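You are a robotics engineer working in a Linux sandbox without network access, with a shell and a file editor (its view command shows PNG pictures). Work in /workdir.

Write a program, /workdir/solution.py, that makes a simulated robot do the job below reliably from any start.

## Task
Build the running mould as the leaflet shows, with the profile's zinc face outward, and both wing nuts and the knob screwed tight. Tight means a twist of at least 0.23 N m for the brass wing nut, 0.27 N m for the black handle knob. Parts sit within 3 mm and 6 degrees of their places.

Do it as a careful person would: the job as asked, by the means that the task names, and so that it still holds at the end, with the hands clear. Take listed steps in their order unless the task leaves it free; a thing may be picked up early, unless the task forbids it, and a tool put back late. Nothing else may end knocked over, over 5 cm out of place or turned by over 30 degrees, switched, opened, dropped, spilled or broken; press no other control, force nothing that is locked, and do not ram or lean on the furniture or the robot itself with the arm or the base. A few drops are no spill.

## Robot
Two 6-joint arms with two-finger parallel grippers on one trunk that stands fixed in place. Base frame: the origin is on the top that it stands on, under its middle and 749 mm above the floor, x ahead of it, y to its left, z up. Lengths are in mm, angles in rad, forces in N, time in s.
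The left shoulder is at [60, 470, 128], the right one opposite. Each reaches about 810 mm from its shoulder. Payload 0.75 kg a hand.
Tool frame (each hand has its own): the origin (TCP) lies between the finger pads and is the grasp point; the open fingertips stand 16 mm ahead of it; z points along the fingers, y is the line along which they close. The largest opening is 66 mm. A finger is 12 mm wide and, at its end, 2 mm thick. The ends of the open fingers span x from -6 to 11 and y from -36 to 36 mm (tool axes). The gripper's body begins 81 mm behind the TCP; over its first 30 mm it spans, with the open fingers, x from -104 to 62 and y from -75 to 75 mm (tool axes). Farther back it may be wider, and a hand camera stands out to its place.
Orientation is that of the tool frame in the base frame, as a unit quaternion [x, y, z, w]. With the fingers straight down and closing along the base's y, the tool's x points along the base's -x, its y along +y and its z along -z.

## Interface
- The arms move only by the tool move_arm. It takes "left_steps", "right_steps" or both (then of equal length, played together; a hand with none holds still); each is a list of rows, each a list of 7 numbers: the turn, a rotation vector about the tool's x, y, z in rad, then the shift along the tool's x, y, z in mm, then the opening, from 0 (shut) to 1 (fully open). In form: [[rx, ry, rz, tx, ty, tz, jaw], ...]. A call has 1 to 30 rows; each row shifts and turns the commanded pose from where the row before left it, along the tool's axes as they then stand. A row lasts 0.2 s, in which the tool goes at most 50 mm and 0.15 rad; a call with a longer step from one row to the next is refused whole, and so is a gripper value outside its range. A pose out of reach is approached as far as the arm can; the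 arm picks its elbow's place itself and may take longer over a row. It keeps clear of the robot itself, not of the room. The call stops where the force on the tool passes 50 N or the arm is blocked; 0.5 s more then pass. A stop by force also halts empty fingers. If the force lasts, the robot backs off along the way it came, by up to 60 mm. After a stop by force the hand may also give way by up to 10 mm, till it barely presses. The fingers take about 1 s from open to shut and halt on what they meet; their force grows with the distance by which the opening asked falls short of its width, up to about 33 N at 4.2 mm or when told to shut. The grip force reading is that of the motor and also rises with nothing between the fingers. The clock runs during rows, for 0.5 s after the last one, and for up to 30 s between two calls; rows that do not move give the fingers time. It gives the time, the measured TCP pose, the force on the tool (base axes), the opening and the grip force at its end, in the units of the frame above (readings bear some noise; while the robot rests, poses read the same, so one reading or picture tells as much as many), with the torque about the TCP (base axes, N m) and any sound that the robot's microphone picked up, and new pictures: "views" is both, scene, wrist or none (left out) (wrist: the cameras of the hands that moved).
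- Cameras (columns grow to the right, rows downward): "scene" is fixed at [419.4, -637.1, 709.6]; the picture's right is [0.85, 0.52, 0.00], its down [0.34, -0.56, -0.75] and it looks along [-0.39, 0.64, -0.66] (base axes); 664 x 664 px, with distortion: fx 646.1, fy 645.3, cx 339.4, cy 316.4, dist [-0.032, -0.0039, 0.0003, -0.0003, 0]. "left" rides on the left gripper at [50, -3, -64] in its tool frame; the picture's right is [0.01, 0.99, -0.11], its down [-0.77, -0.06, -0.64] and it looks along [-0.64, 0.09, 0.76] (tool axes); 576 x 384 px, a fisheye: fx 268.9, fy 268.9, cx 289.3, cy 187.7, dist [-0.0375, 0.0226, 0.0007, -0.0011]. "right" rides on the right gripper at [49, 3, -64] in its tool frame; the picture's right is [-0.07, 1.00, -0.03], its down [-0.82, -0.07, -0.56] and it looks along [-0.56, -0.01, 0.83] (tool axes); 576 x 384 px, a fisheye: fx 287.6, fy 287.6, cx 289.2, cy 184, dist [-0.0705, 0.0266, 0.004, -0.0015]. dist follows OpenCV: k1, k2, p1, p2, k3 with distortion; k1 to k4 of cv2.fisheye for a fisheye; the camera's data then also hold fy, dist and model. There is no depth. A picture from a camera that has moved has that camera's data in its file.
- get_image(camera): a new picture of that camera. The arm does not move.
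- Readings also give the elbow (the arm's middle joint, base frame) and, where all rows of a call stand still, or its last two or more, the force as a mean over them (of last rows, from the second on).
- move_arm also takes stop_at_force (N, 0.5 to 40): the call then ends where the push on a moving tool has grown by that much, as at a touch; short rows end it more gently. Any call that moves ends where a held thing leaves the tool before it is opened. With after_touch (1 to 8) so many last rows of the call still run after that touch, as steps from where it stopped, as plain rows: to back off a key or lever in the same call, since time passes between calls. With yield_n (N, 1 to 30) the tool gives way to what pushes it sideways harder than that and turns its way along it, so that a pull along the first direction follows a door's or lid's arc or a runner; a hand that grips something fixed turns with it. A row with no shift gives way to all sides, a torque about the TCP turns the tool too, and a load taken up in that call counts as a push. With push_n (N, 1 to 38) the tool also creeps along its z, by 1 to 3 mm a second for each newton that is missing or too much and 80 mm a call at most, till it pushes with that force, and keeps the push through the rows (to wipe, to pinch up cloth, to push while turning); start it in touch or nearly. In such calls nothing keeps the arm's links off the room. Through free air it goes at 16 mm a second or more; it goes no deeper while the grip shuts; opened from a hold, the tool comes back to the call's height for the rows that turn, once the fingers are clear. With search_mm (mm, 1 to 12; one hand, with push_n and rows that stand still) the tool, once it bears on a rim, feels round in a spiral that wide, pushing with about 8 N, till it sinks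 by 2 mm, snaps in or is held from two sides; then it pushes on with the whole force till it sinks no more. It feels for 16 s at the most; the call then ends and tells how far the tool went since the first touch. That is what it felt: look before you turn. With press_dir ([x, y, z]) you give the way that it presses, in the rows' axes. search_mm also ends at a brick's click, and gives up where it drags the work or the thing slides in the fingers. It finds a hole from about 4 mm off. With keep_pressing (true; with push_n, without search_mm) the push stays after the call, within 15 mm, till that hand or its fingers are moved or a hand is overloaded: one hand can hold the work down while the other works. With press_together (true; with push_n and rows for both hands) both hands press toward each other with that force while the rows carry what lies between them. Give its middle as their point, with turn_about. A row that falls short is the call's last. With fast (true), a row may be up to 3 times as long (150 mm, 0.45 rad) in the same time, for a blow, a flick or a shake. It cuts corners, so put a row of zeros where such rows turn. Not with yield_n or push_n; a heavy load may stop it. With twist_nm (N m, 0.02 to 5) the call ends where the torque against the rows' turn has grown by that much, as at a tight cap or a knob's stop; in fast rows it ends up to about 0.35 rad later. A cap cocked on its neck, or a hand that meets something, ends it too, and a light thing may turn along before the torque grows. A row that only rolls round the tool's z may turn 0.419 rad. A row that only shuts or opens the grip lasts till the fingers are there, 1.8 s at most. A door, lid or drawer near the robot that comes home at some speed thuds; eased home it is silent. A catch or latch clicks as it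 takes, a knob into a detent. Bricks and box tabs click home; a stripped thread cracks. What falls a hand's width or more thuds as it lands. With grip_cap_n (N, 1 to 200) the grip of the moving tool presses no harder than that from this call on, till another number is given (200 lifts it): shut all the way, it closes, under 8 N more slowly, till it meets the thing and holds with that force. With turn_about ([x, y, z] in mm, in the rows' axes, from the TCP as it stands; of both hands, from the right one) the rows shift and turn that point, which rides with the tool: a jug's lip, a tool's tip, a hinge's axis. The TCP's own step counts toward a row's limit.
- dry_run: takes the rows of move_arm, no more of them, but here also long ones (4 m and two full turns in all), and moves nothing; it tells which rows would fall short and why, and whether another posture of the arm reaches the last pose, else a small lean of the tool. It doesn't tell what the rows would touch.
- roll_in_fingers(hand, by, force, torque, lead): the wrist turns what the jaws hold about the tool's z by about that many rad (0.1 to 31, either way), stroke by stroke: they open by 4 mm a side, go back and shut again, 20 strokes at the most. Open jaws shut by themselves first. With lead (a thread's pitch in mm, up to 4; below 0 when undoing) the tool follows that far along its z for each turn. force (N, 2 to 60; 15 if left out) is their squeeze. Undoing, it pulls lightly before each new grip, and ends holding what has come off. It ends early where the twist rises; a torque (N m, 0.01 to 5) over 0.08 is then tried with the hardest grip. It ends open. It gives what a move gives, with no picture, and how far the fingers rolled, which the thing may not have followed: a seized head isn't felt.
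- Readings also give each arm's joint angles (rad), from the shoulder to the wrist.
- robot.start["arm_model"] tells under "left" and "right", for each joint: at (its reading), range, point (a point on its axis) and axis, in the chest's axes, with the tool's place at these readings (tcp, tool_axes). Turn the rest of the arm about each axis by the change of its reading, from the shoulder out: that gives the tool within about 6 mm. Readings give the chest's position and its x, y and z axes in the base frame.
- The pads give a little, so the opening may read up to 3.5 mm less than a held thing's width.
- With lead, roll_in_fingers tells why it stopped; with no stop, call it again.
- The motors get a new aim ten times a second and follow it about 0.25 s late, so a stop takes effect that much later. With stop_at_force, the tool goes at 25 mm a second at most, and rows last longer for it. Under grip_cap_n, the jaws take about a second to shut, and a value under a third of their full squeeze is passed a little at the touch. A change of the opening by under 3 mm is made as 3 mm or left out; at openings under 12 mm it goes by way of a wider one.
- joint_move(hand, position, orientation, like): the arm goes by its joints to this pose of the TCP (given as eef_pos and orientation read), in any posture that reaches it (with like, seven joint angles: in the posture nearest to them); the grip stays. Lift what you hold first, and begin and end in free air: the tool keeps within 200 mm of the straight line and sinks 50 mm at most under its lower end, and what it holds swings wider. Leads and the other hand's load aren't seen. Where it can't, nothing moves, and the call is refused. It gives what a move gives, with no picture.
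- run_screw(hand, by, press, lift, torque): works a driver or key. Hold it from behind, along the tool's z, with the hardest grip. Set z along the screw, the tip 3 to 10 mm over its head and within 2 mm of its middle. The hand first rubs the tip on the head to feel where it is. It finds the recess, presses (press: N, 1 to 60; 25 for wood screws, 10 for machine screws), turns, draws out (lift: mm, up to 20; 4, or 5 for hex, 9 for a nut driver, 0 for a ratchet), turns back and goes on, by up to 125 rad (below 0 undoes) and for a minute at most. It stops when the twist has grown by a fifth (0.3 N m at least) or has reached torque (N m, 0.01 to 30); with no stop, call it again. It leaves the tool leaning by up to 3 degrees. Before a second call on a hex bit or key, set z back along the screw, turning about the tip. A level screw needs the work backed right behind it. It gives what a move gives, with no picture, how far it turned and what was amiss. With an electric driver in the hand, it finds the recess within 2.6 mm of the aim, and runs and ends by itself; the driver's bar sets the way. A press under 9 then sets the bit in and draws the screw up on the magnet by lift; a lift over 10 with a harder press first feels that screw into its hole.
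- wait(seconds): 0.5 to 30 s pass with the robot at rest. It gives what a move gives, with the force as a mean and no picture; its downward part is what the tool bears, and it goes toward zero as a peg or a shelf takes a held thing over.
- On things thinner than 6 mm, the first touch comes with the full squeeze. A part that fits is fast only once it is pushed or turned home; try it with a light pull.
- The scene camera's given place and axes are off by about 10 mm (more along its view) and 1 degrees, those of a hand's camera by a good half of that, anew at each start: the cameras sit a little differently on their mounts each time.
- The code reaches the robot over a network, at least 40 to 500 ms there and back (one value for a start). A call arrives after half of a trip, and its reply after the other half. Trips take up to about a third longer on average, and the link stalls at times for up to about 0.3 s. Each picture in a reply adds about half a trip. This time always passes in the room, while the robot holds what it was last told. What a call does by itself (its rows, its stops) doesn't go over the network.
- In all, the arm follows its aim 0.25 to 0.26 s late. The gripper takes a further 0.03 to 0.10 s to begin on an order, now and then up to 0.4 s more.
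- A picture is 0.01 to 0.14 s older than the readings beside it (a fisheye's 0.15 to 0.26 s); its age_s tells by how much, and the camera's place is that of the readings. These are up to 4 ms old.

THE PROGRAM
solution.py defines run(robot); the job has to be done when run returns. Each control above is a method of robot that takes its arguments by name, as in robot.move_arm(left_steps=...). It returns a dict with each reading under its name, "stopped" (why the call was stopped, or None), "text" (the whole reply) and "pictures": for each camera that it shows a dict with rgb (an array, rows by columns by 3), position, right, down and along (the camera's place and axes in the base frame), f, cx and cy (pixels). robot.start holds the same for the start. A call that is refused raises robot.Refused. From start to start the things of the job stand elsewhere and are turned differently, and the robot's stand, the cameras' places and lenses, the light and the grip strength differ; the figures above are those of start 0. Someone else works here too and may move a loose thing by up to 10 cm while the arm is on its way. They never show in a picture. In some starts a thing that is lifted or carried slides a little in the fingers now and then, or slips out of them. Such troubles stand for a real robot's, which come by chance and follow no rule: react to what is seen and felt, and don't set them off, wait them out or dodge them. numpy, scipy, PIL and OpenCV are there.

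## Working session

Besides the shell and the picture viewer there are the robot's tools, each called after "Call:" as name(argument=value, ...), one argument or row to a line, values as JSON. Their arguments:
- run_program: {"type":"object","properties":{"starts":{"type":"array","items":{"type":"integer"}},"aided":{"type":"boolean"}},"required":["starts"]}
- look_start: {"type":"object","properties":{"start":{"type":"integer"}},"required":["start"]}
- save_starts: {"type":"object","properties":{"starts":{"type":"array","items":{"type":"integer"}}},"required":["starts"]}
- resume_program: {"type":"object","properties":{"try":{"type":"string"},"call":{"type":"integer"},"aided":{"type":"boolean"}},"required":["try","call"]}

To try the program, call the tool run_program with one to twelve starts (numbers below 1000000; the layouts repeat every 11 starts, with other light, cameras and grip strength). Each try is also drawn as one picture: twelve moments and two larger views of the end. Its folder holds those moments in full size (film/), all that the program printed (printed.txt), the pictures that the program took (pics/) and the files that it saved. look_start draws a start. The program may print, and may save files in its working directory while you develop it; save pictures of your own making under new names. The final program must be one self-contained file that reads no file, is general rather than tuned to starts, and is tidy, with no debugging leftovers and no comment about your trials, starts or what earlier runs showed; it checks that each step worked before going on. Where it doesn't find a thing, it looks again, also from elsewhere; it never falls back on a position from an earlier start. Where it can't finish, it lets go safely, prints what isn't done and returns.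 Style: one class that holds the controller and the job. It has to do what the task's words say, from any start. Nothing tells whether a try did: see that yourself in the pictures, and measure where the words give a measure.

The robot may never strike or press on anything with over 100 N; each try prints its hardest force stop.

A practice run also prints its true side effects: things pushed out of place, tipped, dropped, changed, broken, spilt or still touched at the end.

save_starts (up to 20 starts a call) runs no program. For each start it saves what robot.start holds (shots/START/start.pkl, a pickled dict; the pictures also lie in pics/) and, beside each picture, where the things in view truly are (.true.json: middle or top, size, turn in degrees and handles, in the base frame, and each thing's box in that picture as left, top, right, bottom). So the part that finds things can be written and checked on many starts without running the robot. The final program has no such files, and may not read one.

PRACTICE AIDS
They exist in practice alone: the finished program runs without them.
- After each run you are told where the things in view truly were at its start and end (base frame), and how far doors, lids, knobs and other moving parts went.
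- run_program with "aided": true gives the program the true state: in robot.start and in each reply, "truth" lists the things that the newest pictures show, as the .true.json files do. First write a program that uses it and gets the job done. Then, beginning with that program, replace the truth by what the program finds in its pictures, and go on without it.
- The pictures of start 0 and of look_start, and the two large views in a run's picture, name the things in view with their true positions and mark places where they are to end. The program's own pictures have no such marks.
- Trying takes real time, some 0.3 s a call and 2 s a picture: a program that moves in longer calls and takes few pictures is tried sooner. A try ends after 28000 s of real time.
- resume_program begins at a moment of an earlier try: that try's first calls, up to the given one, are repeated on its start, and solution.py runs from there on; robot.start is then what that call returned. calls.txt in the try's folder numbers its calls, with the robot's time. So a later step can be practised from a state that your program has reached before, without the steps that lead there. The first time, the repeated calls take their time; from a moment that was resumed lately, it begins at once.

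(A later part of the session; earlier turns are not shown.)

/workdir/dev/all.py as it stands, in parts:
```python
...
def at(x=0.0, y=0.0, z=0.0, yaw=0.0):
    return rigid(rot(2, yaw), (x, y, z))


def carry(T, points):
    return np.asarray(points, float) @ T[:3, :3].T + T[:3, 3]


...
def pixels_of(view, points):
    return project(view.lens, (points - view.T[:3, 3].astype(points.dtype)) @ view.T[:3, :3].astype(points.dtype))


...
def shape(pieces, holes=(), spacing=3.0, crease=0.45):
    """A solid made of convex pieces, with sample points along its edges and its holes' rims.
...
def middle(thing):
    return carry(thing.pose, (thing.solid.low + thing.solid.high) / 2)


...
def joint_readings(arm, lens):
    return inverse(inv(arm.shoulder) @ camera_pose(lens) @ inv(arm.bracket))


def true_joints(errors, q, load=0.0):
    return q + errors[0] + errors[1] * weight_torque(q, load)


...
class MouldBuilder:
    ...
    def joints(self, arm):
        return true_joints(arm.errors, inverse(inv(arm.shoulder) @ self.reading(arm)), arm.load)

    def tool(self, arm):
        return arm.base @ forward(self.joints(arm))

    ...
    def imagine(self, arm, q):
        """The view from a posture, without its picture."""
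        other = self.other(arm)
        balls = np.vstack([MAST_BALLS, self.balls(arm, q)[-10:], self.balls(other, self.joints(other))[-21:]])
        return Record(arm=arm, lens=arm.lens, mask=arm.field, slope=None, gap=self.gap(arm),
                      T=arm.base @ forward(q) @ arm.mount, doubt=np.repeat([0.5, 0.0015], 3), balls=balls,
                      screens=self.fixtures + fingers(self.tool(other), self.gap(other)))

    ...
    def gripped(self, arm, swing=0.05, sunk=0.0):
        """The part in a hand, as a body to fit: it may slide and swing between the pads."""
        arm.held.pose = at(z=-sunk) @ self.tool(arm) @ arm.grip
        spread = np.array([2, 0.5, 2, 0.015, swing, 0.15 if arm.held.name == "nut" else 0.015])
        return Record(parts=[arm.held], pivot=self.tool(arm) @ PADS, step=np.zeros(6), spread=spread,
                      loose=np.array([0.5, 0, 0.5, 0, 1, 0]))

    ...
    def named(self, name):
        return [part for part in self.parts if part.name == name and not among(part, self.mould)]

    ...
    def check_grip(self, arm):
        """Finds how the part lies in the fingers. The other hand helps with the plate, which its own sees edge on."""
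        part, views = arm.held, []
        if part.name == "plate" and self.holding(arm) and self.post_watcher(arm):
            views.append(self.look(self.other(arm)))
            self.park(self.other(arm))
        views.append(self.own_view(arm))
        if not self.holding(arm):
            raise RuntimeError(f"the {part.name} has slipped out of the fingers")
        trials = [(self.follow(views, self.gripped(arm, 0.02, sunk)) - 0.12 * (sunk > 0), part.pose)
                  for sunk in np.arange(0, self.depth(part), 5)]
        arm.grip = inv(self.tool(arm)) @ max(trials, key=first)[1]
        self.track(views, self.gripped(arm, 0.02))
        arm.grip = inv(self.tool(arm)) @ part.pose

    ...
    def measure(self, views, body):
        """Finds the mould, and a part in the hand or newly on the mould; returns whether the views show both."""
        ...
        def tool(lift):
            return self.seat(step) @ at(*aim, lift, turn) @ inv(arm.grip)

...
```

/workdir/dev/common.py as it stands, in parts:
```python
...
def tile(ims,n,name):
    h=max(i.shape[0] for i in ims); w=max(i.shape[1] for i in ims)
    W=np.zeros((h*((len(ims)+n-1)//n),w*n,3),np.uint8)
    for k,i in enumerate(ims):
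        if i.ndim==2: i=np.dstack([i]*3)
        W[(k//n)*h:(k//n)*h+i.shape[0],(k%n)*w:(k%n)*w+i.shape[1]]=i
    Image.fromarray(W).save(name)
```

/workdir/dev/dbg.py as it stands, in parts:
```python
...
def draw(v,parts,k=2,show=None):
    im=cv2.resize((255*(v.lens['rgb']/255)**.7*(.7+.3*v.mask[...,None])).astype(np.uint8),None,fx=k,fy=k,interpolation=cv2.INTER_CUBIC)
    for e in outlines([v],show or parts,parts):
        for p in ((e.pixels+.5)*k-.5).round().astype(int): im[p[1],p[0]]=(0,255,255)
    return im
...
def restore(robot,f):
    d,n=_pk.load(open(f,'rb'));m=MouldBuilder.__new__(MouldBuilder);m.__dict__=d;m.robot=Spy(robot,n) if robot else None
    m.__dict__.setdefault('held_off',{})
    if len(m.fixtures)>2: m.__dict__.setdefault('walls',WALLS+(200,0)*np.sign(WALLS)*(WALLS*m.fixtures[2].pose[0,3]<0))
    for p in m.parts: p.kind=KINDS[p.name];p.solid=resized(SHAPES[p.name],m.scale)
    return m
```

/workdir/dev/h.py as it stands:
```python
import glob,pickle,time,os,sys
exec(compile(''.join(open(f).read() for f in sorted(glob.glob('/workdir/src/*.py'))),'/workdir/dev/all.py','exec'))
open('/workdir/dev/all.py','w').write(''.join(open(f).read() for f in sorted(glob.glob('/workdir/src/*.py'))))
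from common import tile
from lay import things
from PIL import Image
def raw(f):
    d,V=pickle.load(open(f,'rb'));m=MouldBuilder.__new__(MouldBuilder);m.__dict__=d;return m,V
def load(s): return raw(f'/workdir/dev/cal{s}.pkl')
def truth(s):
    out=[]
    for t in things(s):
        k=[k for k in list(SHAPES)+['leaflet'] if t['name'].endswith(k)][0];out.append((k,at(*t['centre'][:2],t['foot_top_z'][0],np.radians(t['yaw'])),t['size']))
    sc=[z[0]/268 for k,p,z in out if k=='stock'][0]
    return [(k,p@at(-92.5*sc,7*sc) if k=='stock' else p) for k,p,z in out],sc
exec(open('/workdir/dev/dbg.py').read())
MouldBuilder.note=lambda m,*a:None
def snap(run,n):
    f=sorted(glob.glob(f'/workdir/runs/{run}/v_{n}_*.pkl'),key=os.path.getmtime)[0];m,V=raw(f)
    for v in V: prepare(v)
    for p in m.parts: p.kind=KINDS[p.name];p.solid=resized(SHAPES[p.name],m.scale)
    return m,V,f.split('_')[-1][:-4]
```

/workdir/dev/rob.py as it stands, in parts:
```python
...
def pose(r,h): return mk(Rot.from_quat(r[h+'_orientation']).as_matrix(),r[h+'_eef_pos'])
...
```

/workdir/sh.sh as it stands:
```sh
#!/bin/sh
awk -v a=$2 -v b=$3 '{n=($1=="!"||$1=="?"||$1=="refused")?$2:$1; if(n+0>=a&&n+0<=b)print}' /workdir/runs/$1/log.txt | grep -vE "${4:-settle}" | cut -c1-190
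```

```bash
cd /workdir; grep -n "checkpoint" runs/041_start76/log.txt | tail -11 | cut -c1-80; ./sh.sh 041_start76 1195 1500 "settle|lower|watcher|stroke|TRUE [^k]" | cut -c1-130 | head -50
```

```text
572:  859 == checkpoint inserted high wing nut t 1216.90 cpu 102
578:  866 == checkpoint before screw t 1226.70 cpu 103
621:  976 == checkpoint high wing nut t 1487.20 cpu 107
629:  982 == checkpoint mishap t 1500.30 cpu 107
642:  1110 == checkpoint mishap t 1699.90 cpu 114
655:  1241 == checkpoint mishap t 1917.10 cpu 121
668:  1371 == checkpoint mishap t 2124.70 cpu 128
701:  1435 == checkpoint mishap t 2219.00 cpu 131
714:  1568 == checkpoint mishap t 2435.20 cpu 138
727:  1699 == checkpoint mishap t 2652.20 cpu 145
751:  1754 == checkpoint mishap t 2746.40 cpu 149
  1241 find knob False [174.8 -346.7 -0.5 -0.0]
  1241 MISHAP the knob is nowhere to be seen
  1241 == checkpoint mishap t 1917.10 cpu 121
  1265 follow slipper 4 0.83 [-0.0 0.1 -0.1 0.0 -0.1 -0.0]
  1265 relocated slipper [199.8 46.8 -0.9 -79.4]
  1283 follow knob 4 0.42 [0.9 -1.0 -0.3 0.0 -0.0 0.0]
  1283 follow knob 4 0.42 [2.1 1.6 -0.4 0.0 0.0 0.0]
  1283 follow knob 4 0.11 [-1.1 -3.3 -0.2 0.0 -0.0 0.0]
  1283 follow knob 4 0.21 [1.9 0.4 0.1 -0.0 0.0 0.0]
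  1283 follow knob 4 0.00 [0.0 0.0 0.0 0.0 0.0 0.0]
  1283 follow knob 4 0.13 [-1.1 0.1 0.1 -0.0 -0.0 -0.0]
  1283 follow knob 4 0.20 [0.0 0.3 -0.1 0.0 -0.0 0.0]
  1283 find knob False [175.4 -348.1 -1.2 0.0]
  1371 find knob False [176.5 -345.8 -0.5 -0.0]
  1371 MISHAP the knob is nowhere to be seen
  1371 == checkpoint mishap t 2124.70 cpu 128
  1396 follow slipper 4 0.86 [0.1 0.2 -0.1 0.0 -0.0 -0.0]
  1396 relocated slipper [200.0 46.8 -0.9 -79.4]
  1414 follow knob 4 0.49 [-0.7 -2.9 -0.5 0.0 -0.0 0.0]
  1414 follow knob 4 0.51 [0.7 2.4 -0.5 -0.0 0.0 0.0]
  1414 follow knob 4 -0.03 [-1.5 1.2 -0.0 -0.0 -0.0 -0.0]
  1414 follow knob 4 0.14 [1.4 -3.4 -0.1 0.0 0.0 0.0]
  1414 follow knob 4 0.00 [0.0 0.0 0.0 0.0 0.0 0.0]
  1414 follow knob 4 0.16 [-1.2 4.2 -0.2 -0.0 -0.0 -0.0]
  1414 follow knob 4 0.27 [-1.7 -1.7 0.0 0.0 0.0 -0.0]
  1414 find knob True [175.7 -349.4 -1.3 0.0]
  1414 relocated knob [175.7 -349.4 -1.3 0.0]
  1420 follow knob 1 0.38 [-0.4 -0.0 -0.5 -0.0 -0.0 0.0]
  1420 follow knob 1 0.41 [-0.4 -0.0 -0.5 -0.0 -0.0 0.2]
  1420 follow knob 1 0.41 [-0.4 -0.0 -0.5 -0.0 -0.0 0.2]
  1420 follow knob 1 0.42 [-0.5 0.0 -0.5 -0.0 -0.0 1.0]
  1420 follow knob 1 0.42 [-0.5 0.0 -0.5 -0.0 -0.0 1.0]
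  1424 follow knob 1 0.38 [0.0 0.4 -0.1 0.0 -0.0 0.0]
  1424 follow knob 1 0.41 [-3.9 -6.8 -0.7 0.0 -0.0 -0.0]
  1424 follow knob 1 0.41 [-3.4 -7.1 -0.7 0.0 -0.0 0.0]
  1424 follow knob 1 0.40 [-3.4 -7.1 -0.5 0.0 -0.0 0.6]
  1424 follow knob 1 0.41 [-3.3 -7.2 -0.5 0.0 -0.0 -0.0]
  1435 grip 25.70 37.98 33.20
  1435 MISHAP the fingers don't hold the knob
  1435 == checkpoint mishap t 2219.00 cpu 131
  1460 follow slipper 4 0.86 [-0.5 -0.0 -0.3 0.0 -0.1 0.0]
  1460 relocated slipper [199.8 47.3 -1.1 -79.4]
  1480 follow knob 4 0.35 [1.2 0.9 -0.8 0.0 -0.0 -0.0]
  1480 follow knob 4 0.33 [4.5 -0.8 -0.8 0.0 0.0 0.0]
  1480 follow knob 4 0.11 [-1.6 0.6 -0.0 -0.0 -0.0 -0.0]
  1480 follow knob 4 0.18 [-0.4 1.1 0.0 0.0 -0.0 0.0]
  1480 follow knob 4 0.31 [1.4 0.3 -0.1 -0.0 0.0 0.0]
  1480 follow knob 4 0.12 [5.3 1.8 -0.3 -0.0 0.0 0.0]
  1480 follow knob 4 0.05 [-0.4 -0.8 -0.0 -0.0 -0.0 -0.0]
  1480 find knob False [175.4 -348.3 -1.6 0.0]
```

```bash
cd /workdir && sed -n 1,210p src/03_edges.py
```

```text
# ---------------------------------------------------------------- edges in pictures


def fingers(tool, gap):
    return [Record(solid=solid, pose=tool @ at(y=side * gap / 2)) for side, solid in FINGERS.items()]


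def open_field(lens, mount, gap):
    """Mask of the pixels that show neither the dark rim of the lens nor the hand's own fingers."""
    mask = np.ones(lens["rgb"].shape[:2], np.uint8)
    rows, columns = np.indices(mask.shape)
    radius = np.hypot(columns - lens["cx"], rows - lens["cy"]).astype(int)
    lit = np.bincount(radius.ravel(), blur(lens["rgb"], 1).max(2).ravel() > 16) / np.bincount(radius.ravel()).clip(1)
    mask[radius > np.flatnonzero(lit > 0.3).max(initial=0) - 4] = 0
    mix = np.linspace(0, 1, 9)[:, None, None, None]
    for finger in fingers(inv(mount), gap):
        for piece in finger.solid.pieces:
            points = carry(finger.pose, (mix * piece[:, None] + (1 - mix) * piece).reshape(-1, 3))
            points = points[points[:, 2] > 0.25 * norm(points, axis=1)]
            cv2.fillConvexPoly(mask, cv2.convexHull(project(lens, points).round().astype(np.int32)), 0)
    return cv2.erode(mask, np.ones((7, 7)), borderValue=0)


def slopes(image):
    return [cv2.Scharr(image, -1, 1 - k, k) / 32 for k in (0, 1)]


def doubled(x, y):
    """A direction with its angle doubled, so that opposite directions count alike."""
    return np.stack([x * x - y * y, 2 * x * y], -1)


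def tone(view):
    return blur(view.lens["rgb"].astype(np.float32), 0.8)


def prepare(view):
    """Adds to a view its colour slopes, the slope that mere grain gives, and a map of the edges' directions."""
    view.mask = open_field(view.lens, view.arm.mount, view.gap)
    gain = 10000 * cv2.dilate(view.mask, np.ones((3, 3))).astype(np.float32) / (blur(tone(view).mean(2), 8) + 20)
    slope = np.array(slopes(tone(view))) * gain[..., None]
    energy = (slope**2).sum((0, 3))
    view.slope, view.grain = slope.astype(np.int16), 1.5 * np.median(energy[view.mask > 0])**0.5 + 40
    view.edges = doubled(*slope).sum(2) / (blur(energy, 1.5) + view.grain**2)[..., None]


def outline(view, part, screens):
    """The part's edge points that a view shows past the screens: places, pixels and normals in the picture."""
    solid, eye = part.solid, view.T[:3, 3]
    facing = (solid.normals * (carry(inv(part.pose), eye) - solid.points)[:, None]).sum(2) > 0
    index = np.flatnonzero(np.where(solid.rounded, facing[:, 0] != facing[:, 1], facing.any(1)))
    points = carry(part.pose, solid.points[index])
    pixels = pixels_of(view, points)
    along = pixels_of(view, points + 0.1 * solid.tangents[index] @ part.pose[:3, :3].T) - pixels
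    depth = norm(points - eye, axis=1)
    length = 10 * norm(along, axis=1) * depth / view.lens["f"]
    seen = (sample(view.mask, pixels[None])[0] > 0) & (length > 0.25)
    ahead = unit(points[seen] - eye) @ (view.balls[:, :3] - eye).T
    inside = norm(view.balls[:, :3] - eye, axis=1)**2 - ahead**2 < view.balls[:, 3]**2
    seen[seen] = ~(inside & (ahead > 0) & (ahead < depth[seen, None])).any(1)
    for screen in [part] + [thing for thing in screens + view.screens if thing is not part]:
        back, margin = inv(screen.pose), -0.05 if screen is part else 0.3
        seen[seen] = ~blocked(screen.solid, carry(back, points[seen]), carry(back, eye), margin)
        if not seen.any():
            break
    points, pixels, across = points[seen], pixels[seen], unit(along[seen])[:, ::-1] * (1, -1)
    rates = np.stack([10 * ((pixels_of(view, points + 0.1 * axis) - pixels) * across).sum(1) for axis in np.eye(3)], 1)
    return Record(view=view, index=index[seen], points=points, pixels=pixels, across=across, rates=rates,
                  length=length[seen].clip(0, 1))


def outlines(views, parts, screens):
    found = [outline(view, part, screens) for view in views for part in parts]
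    return [edges for edges in found if len(edges.points) > 2]


def nearest_edges(edges, reach):
    """Offset (pixels) of the likeliest edge within reach of each point, and how distinct it is (0 to 1)."""
    view, across = edges.view, edges.across
    if view.slope is None:
        return np.zeros(len(across)), np.full(len(across), 0.7)
    offsets = np.arange(-np.ceil(reach) - 0.5, np.ceil(reach) + 0.6, 0.5)
    spots = edges.pixels[:, None] + offsets[:, None] * across[:, None]
    along = (across[:, ::-1] * (1, -1))[:, None]
    profile = norm(sum(sample(view.slope[k], spots + shift * along) * across[:, k, None, None]
                       for shift in (-1.5, 0, 1.5) for k in (0, 1)), axis=2) / 3
    left, top, right = profile[:, :-2], profile[:, 1:-1], profile[:, 2:]
    distinct = top**2 / (top**2 + view.grain**2) * ((top > left) & (top >= right))
    best = (distinct * top**0.3 * np.exp(-(offsets[1:-1] / reach)**2)).argmax(1)
    left, top, right, distinct = (a[np.arange(len(best)), best] for a in (left, top, right, distinct))
    peak = 0.25 * (right - left) / np.maximum(2 * top - left - right, 1e-9)
    return offsets[best + 1] + peak.clip(-0.25, 0.25), distinct


def body_rates(edges, pivot):
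    """Pixels by which each edge point moves along its normal as its part shifts and turns in a frame."""
    rates = edges.rates @ pivot[:3, :3]
    return np.hstack([rates, np.cross(carry(inv(pivot), edges.points), rates)])


def moved(pivot, step):
    return pivot @ nudge(np.eye(4), step) @ inv(pivot)


def mounted(part, seat, play=1.0):
    """A part of the mould, as a body to fit within its play about a seat."""
    pivot = at(*seat[:3, 3], yaw_of(part.pose))
    return Record(parts=[part], pivot=pivot, step=differ(inv(pivot) @ part.pose, at()), loose=np.full(6, 0.7),
                  spread=play * np.array([0.6, 0.6, 0.4, 0.004, 0.004, 0.1 if part.name == "nut" else 0.007]))


def agreement(found, pivot, moves, smear):
    """For each move of the outlines: how well the edges agree that fix them along the pivot's x, y and z (to 1)."""
    total, weight = np.zeros((len(moves), 3)), np.full(3, 1e-9)
    for edges in found:
        points = edges.points.astype(np.float32) @ moves[:, :3, :3].transpose(0, 2, 1) + moves[:, None, :3, 3]
        field = blur(edges.view.edges, smear) if smear else edges.view.edges
        response = (sample(field, pixels_of(edges.view, points)) * doubled(*edges.across.T)).sum(2)
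        share = (edges.rates @ pivot[:3, :3])**2 * edges.length[:, None]
        total, weight = total + response @ share, weight + share.sum(0)
    return total / weight


def support(views, parts, screens):
    """How well the pictures bear out the parts' poses: about 0 if they aren't there, and up to 1 if they are."""
    found = outlines(views, parts, screens)
    agree = agreement(found, parts[0].pose, np.eye(4, dtype=np.float32)[None], 0)[0]
    return (agree.min() + agree.mean()) / 2 * min(1, sum(len(edges.points) for edges in found) / 25)


def hunt(views, body, screens, smears=(3, 1.5, 1)):
    """Moves a body, within its spread, to where a random search finds its edges best borne out."""
    found = outlines(views, body.parts, screens)
    best, scatter = np.zeros(6), np.diag(body.spread)
    for smear in smears:
        steps = np.vstack([best, best + RANDOM.normal(size=(200, 6)) @ scatter])
        moves = np.array([moved(body.pivot, step) for step in steps], np.float32)
        merit = agreement(found, body.pivot, moves, smear).mean(1) - 0.002 * ((steps / body.spread)**2).sum(1)
        elite = steps[np.argsort(-merit)[:12]]
        best, scatter = elite[0], 0.6 * np.linalg.cholesky(np.cov(elite.T) + 0.02 * scatter.T @ scatter).T
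    body.step = best
    for part in body.parts:
        part.pose = moved(body.pivot, best) @ part.pose


def fit(views, bodies, screens, reaches=(4, 3, 2, 2), resize=False):
    """Fits the bodies' edges to the views. Returns the covariance of their steps, and the factor on their size."""
    spread = np.r_[np.ravel([body.spread for body in bodies]), np.ravel([view.doubt for view in views]),
                   0.03 if resize else 1e-9]
    total = np.r_[np.ravel([body.step for body in bodies]), np.zeros(6 * len(views) + 1)]
    views = [Record(**vars(view), slots=6 * (len(bodies) + k) + np.arange(6)) for k, view in enumerate(views)]
    for reach in reaches:
        system = np.column_stack([np.diag(spread**-2), -total * spread**-2])
        for b, body in enumerate(bodies):
            for edges in outlines(views, body.parts, screens):
                miss, distinct = nearest_edges(edges, reach)
                weight = np.sqrt(distinct * edges.length / (1 + (3 * miss / reach)**2)) / 1.2
                rates = np.column_stack([body_rates(edges, body.pivot), -body_rates(edges, edges.view.T),
                                         (edges.rates * (edges.points - body.parts[0].pose[:3, 3])).sum(1)])
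                columns = np.r_[6 * b:6 * b + 6, edges.view.slots, len(total) - 1]
                add_rows(system, columns, rates * weight[:, None], miss * weight)
        step = np.linalg.solve(system[:, :-1], system[:, -1])
        total += step
        for view in views:
            view.T = moved(view.T, step[view.slots]) @ view.T
        for b, body in enumerate(bodies):
            body.step = total[6 * b:6 * b + 6]
            for part in body.parts:
                part.pose = moved(body.pivot, step[6 * b:6 * b + 6]) @ part.pose
                part.solid = resized(part.solid, 1 + step[-1]) if resize else part.solid
    return inv(system[:, :-1])[:6 * len(bodies), :6 * len(bodies)], 1 + total[-1]


def edge_plan(views, grid):
    """The directions of the edges that the views agree on at a level grid's height."""
    total, weight = np.zeros(grid.shape[:2] + (2,), np.float32), np.full(grid.shape[:2], 0.2, np.float32)
    for view in views:
        pixels = pixels_of(view, grid)
        drop = np.float32(max(view.T[2, 3] - grid[0, 0, 2], 1))
        share = sample(view.mask, pixels) * (drop / norm(grid - view.T[:3, 3].astype(np.float32), axis=2))**4
        direction = unit(doubled(*slopes(sample(tone(view), pixels))).sum(2))
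        total += direction * (share * sample(norm(view.edges, axis=2), pixels))[..., None]
        weight += share
    return total / weight[..., None]


def correlate(plan, template):
    return cv2.filter2D(plan, -1, template, borderType=cv2.BORDER_CONSTANT)


def sightings(views, solid, height, foot, low, high, turns):
    """The likeliest upright poses of a solid in a rectangle of the bench, by its level edges at one height."""
    step = 1.5
    grid = level_grid(low, high, foot + height, step)
    plan = blur(edge_plan(views, grid), 0.8)
    rim = (np.abs(solid.points[:, 2] - height) < 0.7) & (np.abs(solid.tangents[:, 2]) < 0.1)
    centre = at(*(solid.points[rim, :2].min(0) + solid.points[rim, :2].max(0)) / 2)
    half = int(norm(solid.points[rim, :2] - centre[:2, 3], axis=1).max() / step) + 2
    best, best_yaw = np.full(grid.shape[:2], -1.0), np.zeros(grid.shape[:2])
    for yaw in np.arange(90 if half > 20 else 1) * np.pi / 90:
        x, y, _ = (carry(at(yaw=yaw) @ inv(centre), solid.points[rim]) / step).round().astype(int).T + half
        template = np.zeros((2 * half + 1, 2 * half + 1, 2), np.float32)
        np.add.at(template, (y, x), -doubled(*(rot(2, yaw) @ solid.tangents[rim].T)[:2]))
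        score = sum(correlate(plan[..., k], template[..., k]) for k in (0, 1))
        best, best_yaw = np.maximum(best, score), np.where(score > best, yaw, best_yaw)
    for _ in range(30):
        cell = np.unravel_index(best.argmax(), best.shape)
        yield [at(*grid[cell][:2], foot, best_yaw[cell] + turn) @ inv(centre) for turn in turns]
        best[norm(grid - grid[cell], axis=2) < 20] = -1
```

```bash
cd /workdir/dev && cat > t4.py <<'EOF'
from h import *
def crop(v,P,parts,show,r=45,k=4):
    im=draw(v,parts,k,show);c=(pixels_of(v,np.array([P],float))[0]*k).astype(int);im=np.pad(im,((400,400),(400,400),(0,0)));c=(c+400).clip(r*k,np.array(im.shape[1::-1])-r*k)
    return im[c[1]-r*k:c[1]+r*k,c[0]-r*k:c[0]+r*k]
if __name__=='__main__':
    ims=[]
    for n in (1283,1420,1424):
        m,V,_=snap('041_start76',n);kn=m.named('knob')[0];kn.pose=at(176.5,-349,m.bench)
        for v in V: ims.append(crop(v,middle(kn),m.parts,[kn],*((40,4) if n<1400 else (80,2))))
    tile(ims,4,'a.png')
EOF
python3 t4.py
```

```text
(no output)
```

View /workdir/dev/a.png

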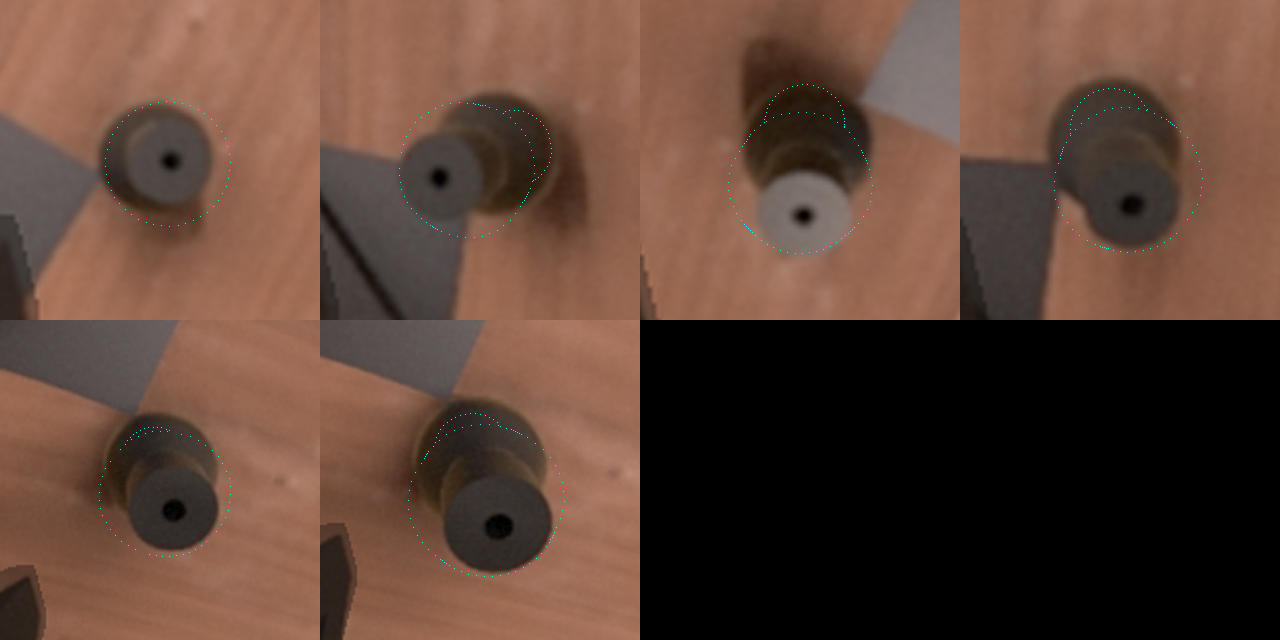

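```bash
cd /workdir && grep -hE "TRUE knob|find knob|follow knob" runs/041_start76/log.txt | head -14; echo; for r in runs/0{29,31,37,38,41}_start*; do awk -v r=$r '$2=="TRUE" && $1<130 && $NF>5 && $3!="leaflet" {print r,$0}' $r/log.txt; done | head -20; ls shots | wc -l; python3 - <<'EOF'
import json,glob
for f in sorted(glob.glob('/workdir/shots/*/pics/*scene.true.json')):
    d=json.load(open(f));d=d if isinstance(d,list) else d.get('things',d)
    for t in d:
        if t.get('tilt',0)>5: print(f,t)
print(d[0])
EOF
```

```text
  10 TRUE knob [113.0, -295.0, 27.0] yaw -41.00 tilt 0
  92 find knob True [110.3 -294.4 -1.2 0.1]
  982 TRUE knob [178.0, -349.0, 27.0] yaw 140.00 tilt 180
  982 follow knob 1 0.02 [0.8 -3.3 0.2 0.0 0.0 -0.0]
  982 follow knob 1 0.10 [7.3 14.1 0.1 -0.0 0.0 -0.0]
  982 follow knob 1 0.09 [9.4 -14.1 0.1 0.0 0.0 -0.1]
  982 follow knob 1 0.22 [-3.0 -37.0 0.1 0.0 -0.0 0.7]
  982 follow knob 1 0.10 [8.1 14.1 0.1 -0.0 0.0 0.2]
  1022 follow knob 4 -0.01 [7.5 -0.3 0.0 -0.0 0.0 0.0]
  1022 follow knob 4 0.43 [1.6 3.8 -0.2 -0.0 0.0 0.0]
  1022 follow knob 4 0.09 [-2.0 -3.7 0.2 0.0 -0.0 -0.0]
  1022 follow knob 4 0.11 [-0.1 0.3 0.0 -0.0 -0.0 -0.0]
  1022 follow knob 4 0.09 [-0.6 -0.5 -0.1 0.0 -0.0 0.0]
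  1022 follow knob 4 0.21 [5.1 -3.7 0.1 0.0 0.0 0.0]

20
{'name': 'slotted beech slipper', 'centre': [38.0, -144.0, 58.0], 'size': [40.0, 218.0, 119.0], 'yaw': 103.0, 'tilt': 0, 'foot_top_z': [-1.0, 118.0], 'box': [149, 253, 259, 389]}
```

```bash
cd /workdir && ls runs/041_start76/film runs/041_start76/pics | grep -c true; ls runs/041_start76/film; grep -E "checkpoint|take |screwing|^   [!?]" runs/041_start76/log.txt | awk '$1+0<990 && $2+0<990' | cut -c1-150; cd dev; cat > t5.py <<'EOF'
from t4 import *
import json
m=restore(None,'/workdir/runs/041_start76/ck_976.pkl');ims=[]
for f in sorted(glob.glob('/workdir/runs/041_start76/pics/*t.json'),key=lambda f:int(os.path.basename(f).split('_')[0])):
    k,name=os.path.basename(f)[:-5].split('_');k=int(k)
    if 90<k<990:
        L=json.load(open(f));L['rgb']=np.array(Image.open(f[:-5]+'.png').convert('RGB'));a=m.arms[name=='right'];a.lens=L
        v=m.imagine(a,true_joints(a.errors,joint_readings(a,L),0));p=pixels_of(v,np.array([[140.,-320,25]]))[0]
        if (p>30).all() and (p<(546,354)).all():
            im=np.pad(L['rgb'],((60,60),(60,60),(0,0)))[int(p[1]):int(p[1])+120,int(p[0]):int(p[0])+120].copy()
            for P,c in(((110.,-294,25),(0,255,0)),((177.,-349,25),(255,0,0))): cv2.circle(im,(pixels_of(v,np.array([P]))[0]-p+60).astype(int),2,c,-1)
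            cv2.putText(im,str(k),(2,14),0,.5,(255,255,0));ims.append(im)
tile(ims[-40:],10,'a.png')
EOF
python3 t5.py
```

```text
0
00_0s.png
01_70s.png
02_119s.png
03_275s.png
04_425s.png
05_723s.png
06_890s.png
07_1234s.png
08_1533s.png
09_2098s.png
10_2448s.png
11_2760s.png
  92 == checkpoint set_up t 139.20 cpu 41
  171 take slipper None left tilt 0.00 0.00
  186 == checkpoint slipper t 237.10 cpu 58
  213 take stock None right tilt 0.00 0.02
  270 == checkpoint inserted stock t 328.40 cpu 61
  277 == checkpoint stock t 336.90 cpu 62
  300 take pin None left tilt 0.00 0.08
  345 == checkpoint inserted pin t 422.20 cpu 66
  352 == checkpoint pin t 431.90 cpu 67
  389 take plate None right tilt 0.00 0.05
  429 == checkpoint inserted profile plate t 536.10 cpu 73
  436 == checkpoint profile plate t 545.60 cpu 73
  459 take brace None left tilt 0.00 0.22
  500 == checkpoint inserted low brace t 623.70 cpu 78
  507 == checkpoint low brace t 632.20 cpu 78
  529 take brace None left tilt 0.00 0.13
  592 == checkpoint inserted high brace t 729.90 cpu 84
  599 == checkpoint high brace t 740.20 cpu 86
  622 take nut None right tilt 0.00 0.05
  654 == checkpoint inserted low wing nut t 806.50 cpu 90
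  681 == checkpoint before screw t 857.20 cpu 93
  681 screwing right 0.55 [0.0 106.1 81.5] 10.00
   ! 781 move_arm stopped in row 20 (right hand): the torque grew by the amount asked; the commanded pose is now the measured one
  815 == checkpoint low wing nut t 1152.50 cpu 98
  838 take nut None left tilt 0.00 0.39
  859 == checkpoint inserted high wing nut t 1216.90 cpu 102
  866 == checkpoint before screw t 1226.70 cpu 103
  866 screwing left 1.60 [19.8 -77.4 100.7] 20.00
   ! 958 move_arm stopped in row 8 (left hand): the torque grew by the amount asked; the commanded pose is now the measured one
  976 == checkpoint high wing nut t 1487.20 cpu 107
  982 == checkpoint mishap t 1500.30 cpu 107
```

View /workdir/dev/a.png

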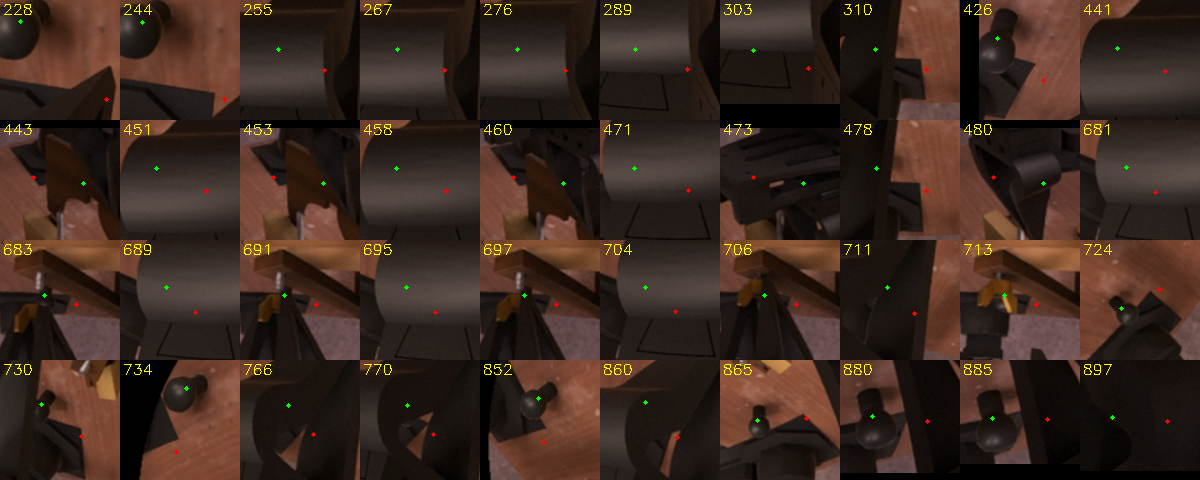

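```bash
cd /workdir/dev && sed -i 's/if 90<k<990/if 890<k<1260/' t5.py && python3 t5.py; sed -n '974,984p' ../runs/041_start76/calls.txt | cut -c1-140
```

```text
974 1486.0 s get_image
975 1487.2 s wait
976 1487.3 s get_image
977 1492.8 s move_arm
978 1493.6 s joint_move
979 1498.4 s move_arm
980 1499.2 s joint_move
981 1500.3 s wait
982 1500.5 s get_image
983 1501.6 s joint_move
984 1502.4 s joint_move
```

View /workdir/dev/a.png

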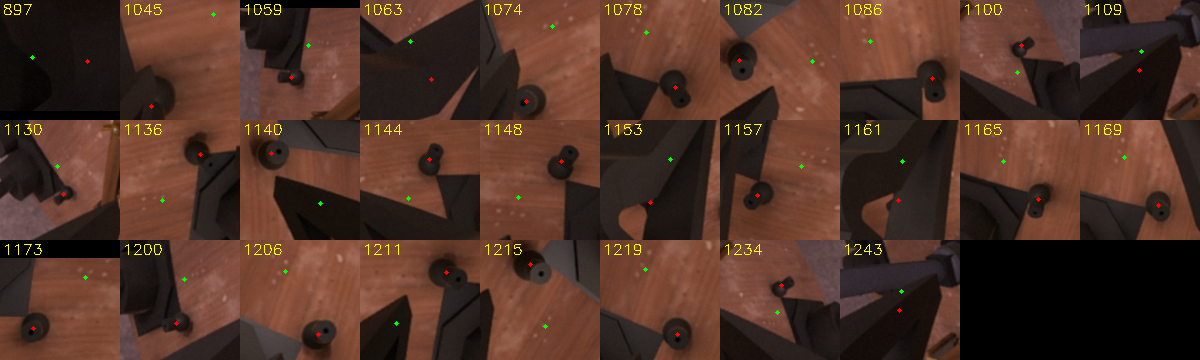

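```bash
cd /workdir && for r in runs/0{26,29,31,37,38,41}_start*; do m=$(grep -h "MISHAP" $r/log.txt 2>/dev/null | sed -E 's/ *([0-9]+) MISHAP the /\1 /; s/isn.t where it should be/MOVED/; s/has slipped out of the fingers/SLIP/' | head -3 | tr '\n' ';'); [ -n "$m" ] && echo "${r#runs/} $m"; done | cut -c1-170; echo; for r in runs/0{26,29,31,37,38,41}_start*; do awk -v r=$r '$2=="TRUE" && $NF>25 && $3!="leaflet" {print r,$0; exit}' $r/log.txt; done
```

```text
029_start22 705 brace MOVED;  1129 MISHAP no hand can move a part that has to be moved;  1135 MISHAP no hand can move a part that has to be moved;
029_start23 163 nut MOVED;
029_start25 251 stock doesn't show over the mould;565 left arm was stopped on its way;716 plate is nowhere to be seen;
029_start28   1284 MISHAP no hand can move a part that has to be moved;  1468 MISHAP no hand can move a part that has to be moved;  1552 MISHAP no hand can move a part th
029_start29 289 left arm can't reach its work;
029_start30 307 right hand doesn't get to its place;318 right arm was stopped;324 right arm was stopped on its way;
029_start31 1079 knob doesn't show over the mould;1213 knob is nowhere to be seen;1341 knob is nowhere to be seen;
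031_start33 598 profile plate doesn't show over the mould;
031_start34 478 profile plate doesn't show over the mould;479 left arm was stopped;
031_start35 370 part SLIP;
031_start38 595 right arm was stopped on its way;
031_start39 448 plate MOVED;
031_start43 346 plate MOVED;
037_start44 240 nut MOVED;
037_start46 497 left arm was stopped on its way;
037_start48 362 plate MOVED;
037_start49   114 MISHAP no hand can move a part that has to be moved;  120 MISHAP no hand can move a part that has to be moved;  126 MISHAP no hand can move a part that 
038_start55 759 brace MOVED;939 brace MOVED;1089 brace MOVED;
038_start58 526 brace MOVED;
038_start60 489 brace SLIP;975 fingers don't get round the nut;1042 fingers don't get round the nut;
038_start62 2357 knob isn't screwed tight;2399 hands have no room to screw the knob;2441 hands have no room to screw the knob;
038_start63 284 nut MOVED;566 right arm was stopped on its way;
041_start68 598 brace SLIP;739 nut MOVED;1008 high wing nut is out of reach;
041_start70 373 plate MOVED;
041_start72 673 nut MOVED;
041_start74 292 stock SLIP;
041_start75 1415 knob doesn't go in;1547 hands have no room to screw the knob;1679 knob is nowhere to be seen;
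041_start76 982 knob MOVED;1110 knob is nowhere to be seen;1241 knob is nowhere to be seen;

runs/029_start25   579 TRUE plate [140.0, 243.0, 21.0] yaw -134.00 tilt 82
runs/029_start31   1093 TRUE knob [111.0, -54.0, 109.0] yaw 107.00 tilt 123
runs/041_start76   982 TRUE knob [178.0, -349.0, 27.0] yaw 140.00 tilt 180
```

```bash
cd /workdir; grep -E "checkpoint|take |screwing| site |^   [!?]" runs/041_start75/log.txt | awk '($1+0>800 && $1+0<1600)||$2=="site"' | cut -c1-110; ./sh.sh 041_start75 1130 1600 "settle|lower|stroke|follow|TRUE [^ks]" | cut -c1-110 | head -64
```

```text
  218 site [170.0 15.0 -1.3 -130.0]
  842 == checkpoint before screw t 1309.70 cpu 125
  842 screwing left 0.84 [-0.0 107.5 80.4] 20.00
  975 == checkpoint low wing nut t 1633.20 cpu 130
  999 take nut None left tilt 0.00 0.26
  1045 == checkpoint inserted high wing nut t 1742.60 cpu 136
  1052 == checkpoint before screw t 1756.00 cpu 137
  1052 screwing right 0.34 [0.0 -107.5 80.4] 20.00
  1162 == checkpoint high wing nut t 2038.40 cpu 141
  1186 take knob None left tilt 20.00 0.67
  1415 == checkpoint mishap t 2384.00 cpu 170
  1511 take knob None left tilt 20.00 0.61
  1540 == checkpoint inserted knob t 2587.30 cpu 178
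  1547 == checkpoint before screw t 2600.50 cpu 179
  1547 == checkpoint mishap t 2600.50 cpu 179
   ! 1146 move_arm stopped in row 10 (right hand): the torque grew by the amount asked; the commanded pose is 
  1151 tight 14.80 0.12 [0.0 2.7 4.3 4.0 4.7] [82.2 85.1 79.2]
  1162 rest True 2 [0.1 0.3 0.6]
  1162 == checkpoint high wing nut t 2038.40 cpu 141
  1183 grip 34.80 37.59 32.80
  1186 TRUE knob [162.0, 377.0, 73.0] yaw 91.00 tilt 1
  1186 sunk -2.13
  1186 take knob None left tilt 20.00 0.67
  1193 watcher True [99.4 65.3 -18.3]
  1195 TRUE knob [61.0, -113.0, 155.0] yaw -159.00 tilt 0
  1197 off [2.3 0.9 22.0] [-40.4 37.8 5.1]
  1203 TRUE knob [61.0, -111.0, 147.0] yaw -159.00 tilt 3
  1205 off [-1.5 -0.8 14.0] [11.3 -6.2 1.0]
  1217 TRUE knob [61.0, -112.0, 151.0] yaw -159.00 tilt 3
  1219 off [-0.4 0.5 17.5] [1.4 1.6 -1.0]
  1229 off [-0.1 0.2 15.0] [3.7 -3.5 2.4]
  1236 off [-2.6 -2.0 13.7] [44.2 -24.8 -5.3]
  1239 TRUE knob [61.0, -111.0, 162.0] yaw -159.00 tilt 5
  1241 off [-2.8 -1.1 29.3] [36.5 -26.0 -8.4]
  1247 off [1.0 0.9 17.4] [0.5 -2.5 2.3]
  1255 off [-0.6 0.4 14.6] [8.3 -9.9 -0.1]
  1265 off [0.8 0.8 17.8] [-7.0 1.7 2.8]
  1271 TRUE knob [60.0, -111.0, 147.0] yaw -159.00 tilt 6
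  1273 off [-2.4 -1.5 13.7] [45.4 -24.6 -2.4]
  1276 watcher True [136.7 1.8 -33.6]
  1280 off [-1.3 -0.0 28.3] [19.2 -30.8 -10.1]
  1294 off [0.2 0.7 17.2] [11.2 -4.1 3.7]
  1300 off [-0.8 1.0 15.7] [15.2 -9.5 2.9]
  1306 TRUE knob [61.0, -114.0, 150.0] yaw -159.00 tilt 2
  1308 off [0.7 1.1 17.8] [-2.9 7.6 3.2]
  1315 off [-2.1 -0.3 13.7] [39.9 -20.5 -5.9]
  1318 TRUE knob [61.0, -113.0, 158.0] yaw -159.00 tilt 4
  1320 off [-1.9 1.0 25.2] [33.6 -34.4 -10.9]
  1330 off [0.8 0.7 15.3] [-1.7 5.3 -6.1]
  1337 off [-1.1 1.0 14.0] [44.1 -32.4 -8.2]
  1342 watcher True [18.0 -105.9 -11.9]
  1346 off [-2.6 2.7 22.7] [61.1 -69.1 -12.8]
  1356 off [0.5 0.4 14.8] [-1.4 2.0 0.9]
  1366 off [1.1 1.4 16.6] [-3.0 -6.2 -1.2]
  1372 off [1.2 1.0 16.9] [-5.4 -5.0 -6.0]
  1379 TRUE stock [101.0, -51.0, 59.0] yaw -131.00 tilt 0
  1379 TRUE knob [58.0, -112.0, 144.0] yaw -159.00 tilt 6
  1381 off [-0.2 0.5 10.3] [61.3 -47.3 2.0]
  1384 TRUE knob [58.0, -112.0, 154.0] yaw -159.00 tilt 5
  1386 off [-0.5 1.2 20.6] [73.0 -70.5 -3.3]
  1396 off [1.2 1.3 17.6] [-1.1 1.7 -4.2]
  1404 TRUE knob [58.0, -111.0, 149.0] yaw -159.00 tilt 2
  1406 off [1.4 0.8 16.1] [3.7 5.4 0.7]
  1412 TRUE slipper [167.0, 14.0, 58.0] yaw -132.00 tilt 0
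  1412 TRUE knob [57.0, -109.0, 143.0] yaw -159.00 tilt 6
  1414 off [-1.4 1.4 10.6] [84.8 -62.7 5.6]
  1415 MISHAP the knob doesn't go in
  1415 == checkpoint mishap t 2384.00 cpu 170
  1425 TRUE knob [164.0, 375.0, 64.0] yaw 92.00 tilt 2
  1440 TRUE knob [162.0, 378.0, 26.0] yaw 92.00 tilt 0
  1457 relocated slipper [167.0 16.5 -1.1 -131.3]
  1474 relocated knob [160.5 379.8 -1.2 0.0]
  1508 grip 34.90 37.59 32.60
  1511 TRUE knob [163.0, 377.0, 72.0] yaw 92.00 tilt 0
  1511 sunk -0.79
  1511 take knob None left tilt 20.00 0.61
  1520 watcher True [142.7 11.4 -41.6]
  1522 TRUE knob [58.0, -109.0, 156.0] yaw -159.00 tilt 0
  1524 off [2.1 1.2 23.5] [-29.0 16.0 -0.9]
```

```bash
cd /workdir && ./sh.sh 041_start75 1193 1275 "follow|TRUE [^ks]" | cut -c1-110 | head -44; cd dev; cat > t6.py <<'EOF'
from t4 import *
ims=[]
for n in (1229,1236,1330,1414):
    m,V,_=snap('041_start75',n);kn=m.named('knob')[0];a=V[0].arm;m.measure(V,m.gripped(a));print(n,m.joints(a),norm((m.tool(a)-a.base)[:2,3]),np.degrees(np.arccos(kn.pose[2,2])))
    for v in V: ims.append(crop(v,carry(kn.pose,(0,0,15)),m.parts,[kn]+m.mould,80,2))
tile(ims,4,'a.png')
EOF
python3 t6.py
```

```text
  1193 watcher True [99.4 65.3 -18.3]
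  1195 TRUE knob [61.0, -113.0, 155.0] yaw -159.00 tilt 0
  1197 off [2.3 0.9 22.0] [-40.4 37.8 5.1]
  1199 settle [0.3 -0.6] [0.1 -3.3 0.7 1.0] 4.10
  1201 settle [-0.3 0.1] [-0.0 -1.7 -2.6 2.2] 2.30
  1203 TRUE knob [61.0, -111.0, 147.0] yaw -159.00 tilt 3
  1205 off [-1.5 -0.8 14.0] [11.3 -6.2 1.0]
  1207 settle [0.1 0.9] [-2.5 6.7 -1.8 -1.0] -1.90
  1209 settle [-0.2 -0.6] [1.7 -3.9 -2.4 0.1] 4.00
  1211 settle [0.9 -0.3] [0.8 -2.8 -4.0 2.1] 3.00
  1213 settle [-0.6 0.1] [0.5 -2.8 0.7 2.4] 4.20
  1215 settle [0.1 0.0] [0.1 -1.2 1.1 -0.5] 3.90
  1217 TRUE knob [61.0, -112.0, 151.0] yaw -159.00 tilt 3
  1219 off [-0.4 0.5 17.5] [1.4 1.6 -1.0]
  1221 settle [0.5 -0.3] [0.7 -1.3 2.6 -0.9] 4.10
  1223 settle [-0.3 0.7] [-0.1 1.4 1.6 -1.0] 3.10
  1225 settle [0.0 -0.2] [-0.9 3.1 -2.0 -0.8] 4.10
  1229 off [-0.1 0.2 15.0] [3.7 -3.5 2.4]
  1230 lower [63.4 -109.4 9.2] [1.0 -10.2 11.6]
  1231 lower [62.9 -109.8 9.1] [0.6 -9.5 14.6]
  1236 off [-2.6 -2.0 13.7] [44.2 -24.8 -5.3]
  1239 TRUE knob [61.0, -111.0, 162.0] yaw -159.00 tilt 5
  1241 off [-2.8 -1.1 29.3] [36.5 -26.0 -8.4]
  1243 settle [-0.4 -0.2] [-0.1 -0.1 -1.6 1.7] 3.80
  1247 off [1.0 0.9 17.4] [0.5 -2.5 2.3]
  1249 settle [-0.7 -0.5] [-0.2 3.3 0.9 1.4] 3.00
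  1251 settle [-0.2 0.3] [0.1 -1.2 -3.3 2.7] 2.60
  1255 off [-0.6 0.4 14.6] [8.3 -9.9 -0.1]
  1257 settle [-0.1 0.3] [-0.4 -3.8 0.1 -2.9] 3.10
  1259 settle [0.4 -0.4] [0.1 -2.4 -1.1 1.5] 3.20
  1261 settle [-0.2 0.0] [0.4 -1.4 -3.2 0.9] 3.50
  1265 off [0.8 0.8 17.8] [-7.0 1.7 2.8]
  1266 lower [63.8 -109.2 9.1] [1.1 -10.5 10.3]
  1267 lower [63.4 -110.1 9.2] [0.6 -9.3 11.8]
  1268 lower [63.0 -110.7 8.8] [0.1 -7.6 13.9]
  1271 TRUE knob [60.0, -111.0, 147.0] yaw -159.00 tilt 6
  1273 off [-2.4 -1.5 13.7] [45.4 -24.6 -2.4]
1229 [-1.49  0.69  0.77 -0.22  1.46 -2.36] 580.6900038687364 0.2927170490798028
1236 [-1.49  0.69  0.79 -0.22  1.45 -2.36] 578.9988126153057 2.907771296467881
1330 [-1.45  0.59  0.99 -0.35  1.25 -2.26] 581.5430908360185 0.31856880543674854
1414 [-1.4   0.53  1.19 -0.56  1.09 -2.1 ] 577.0400441368168 6.0402320772781195
```

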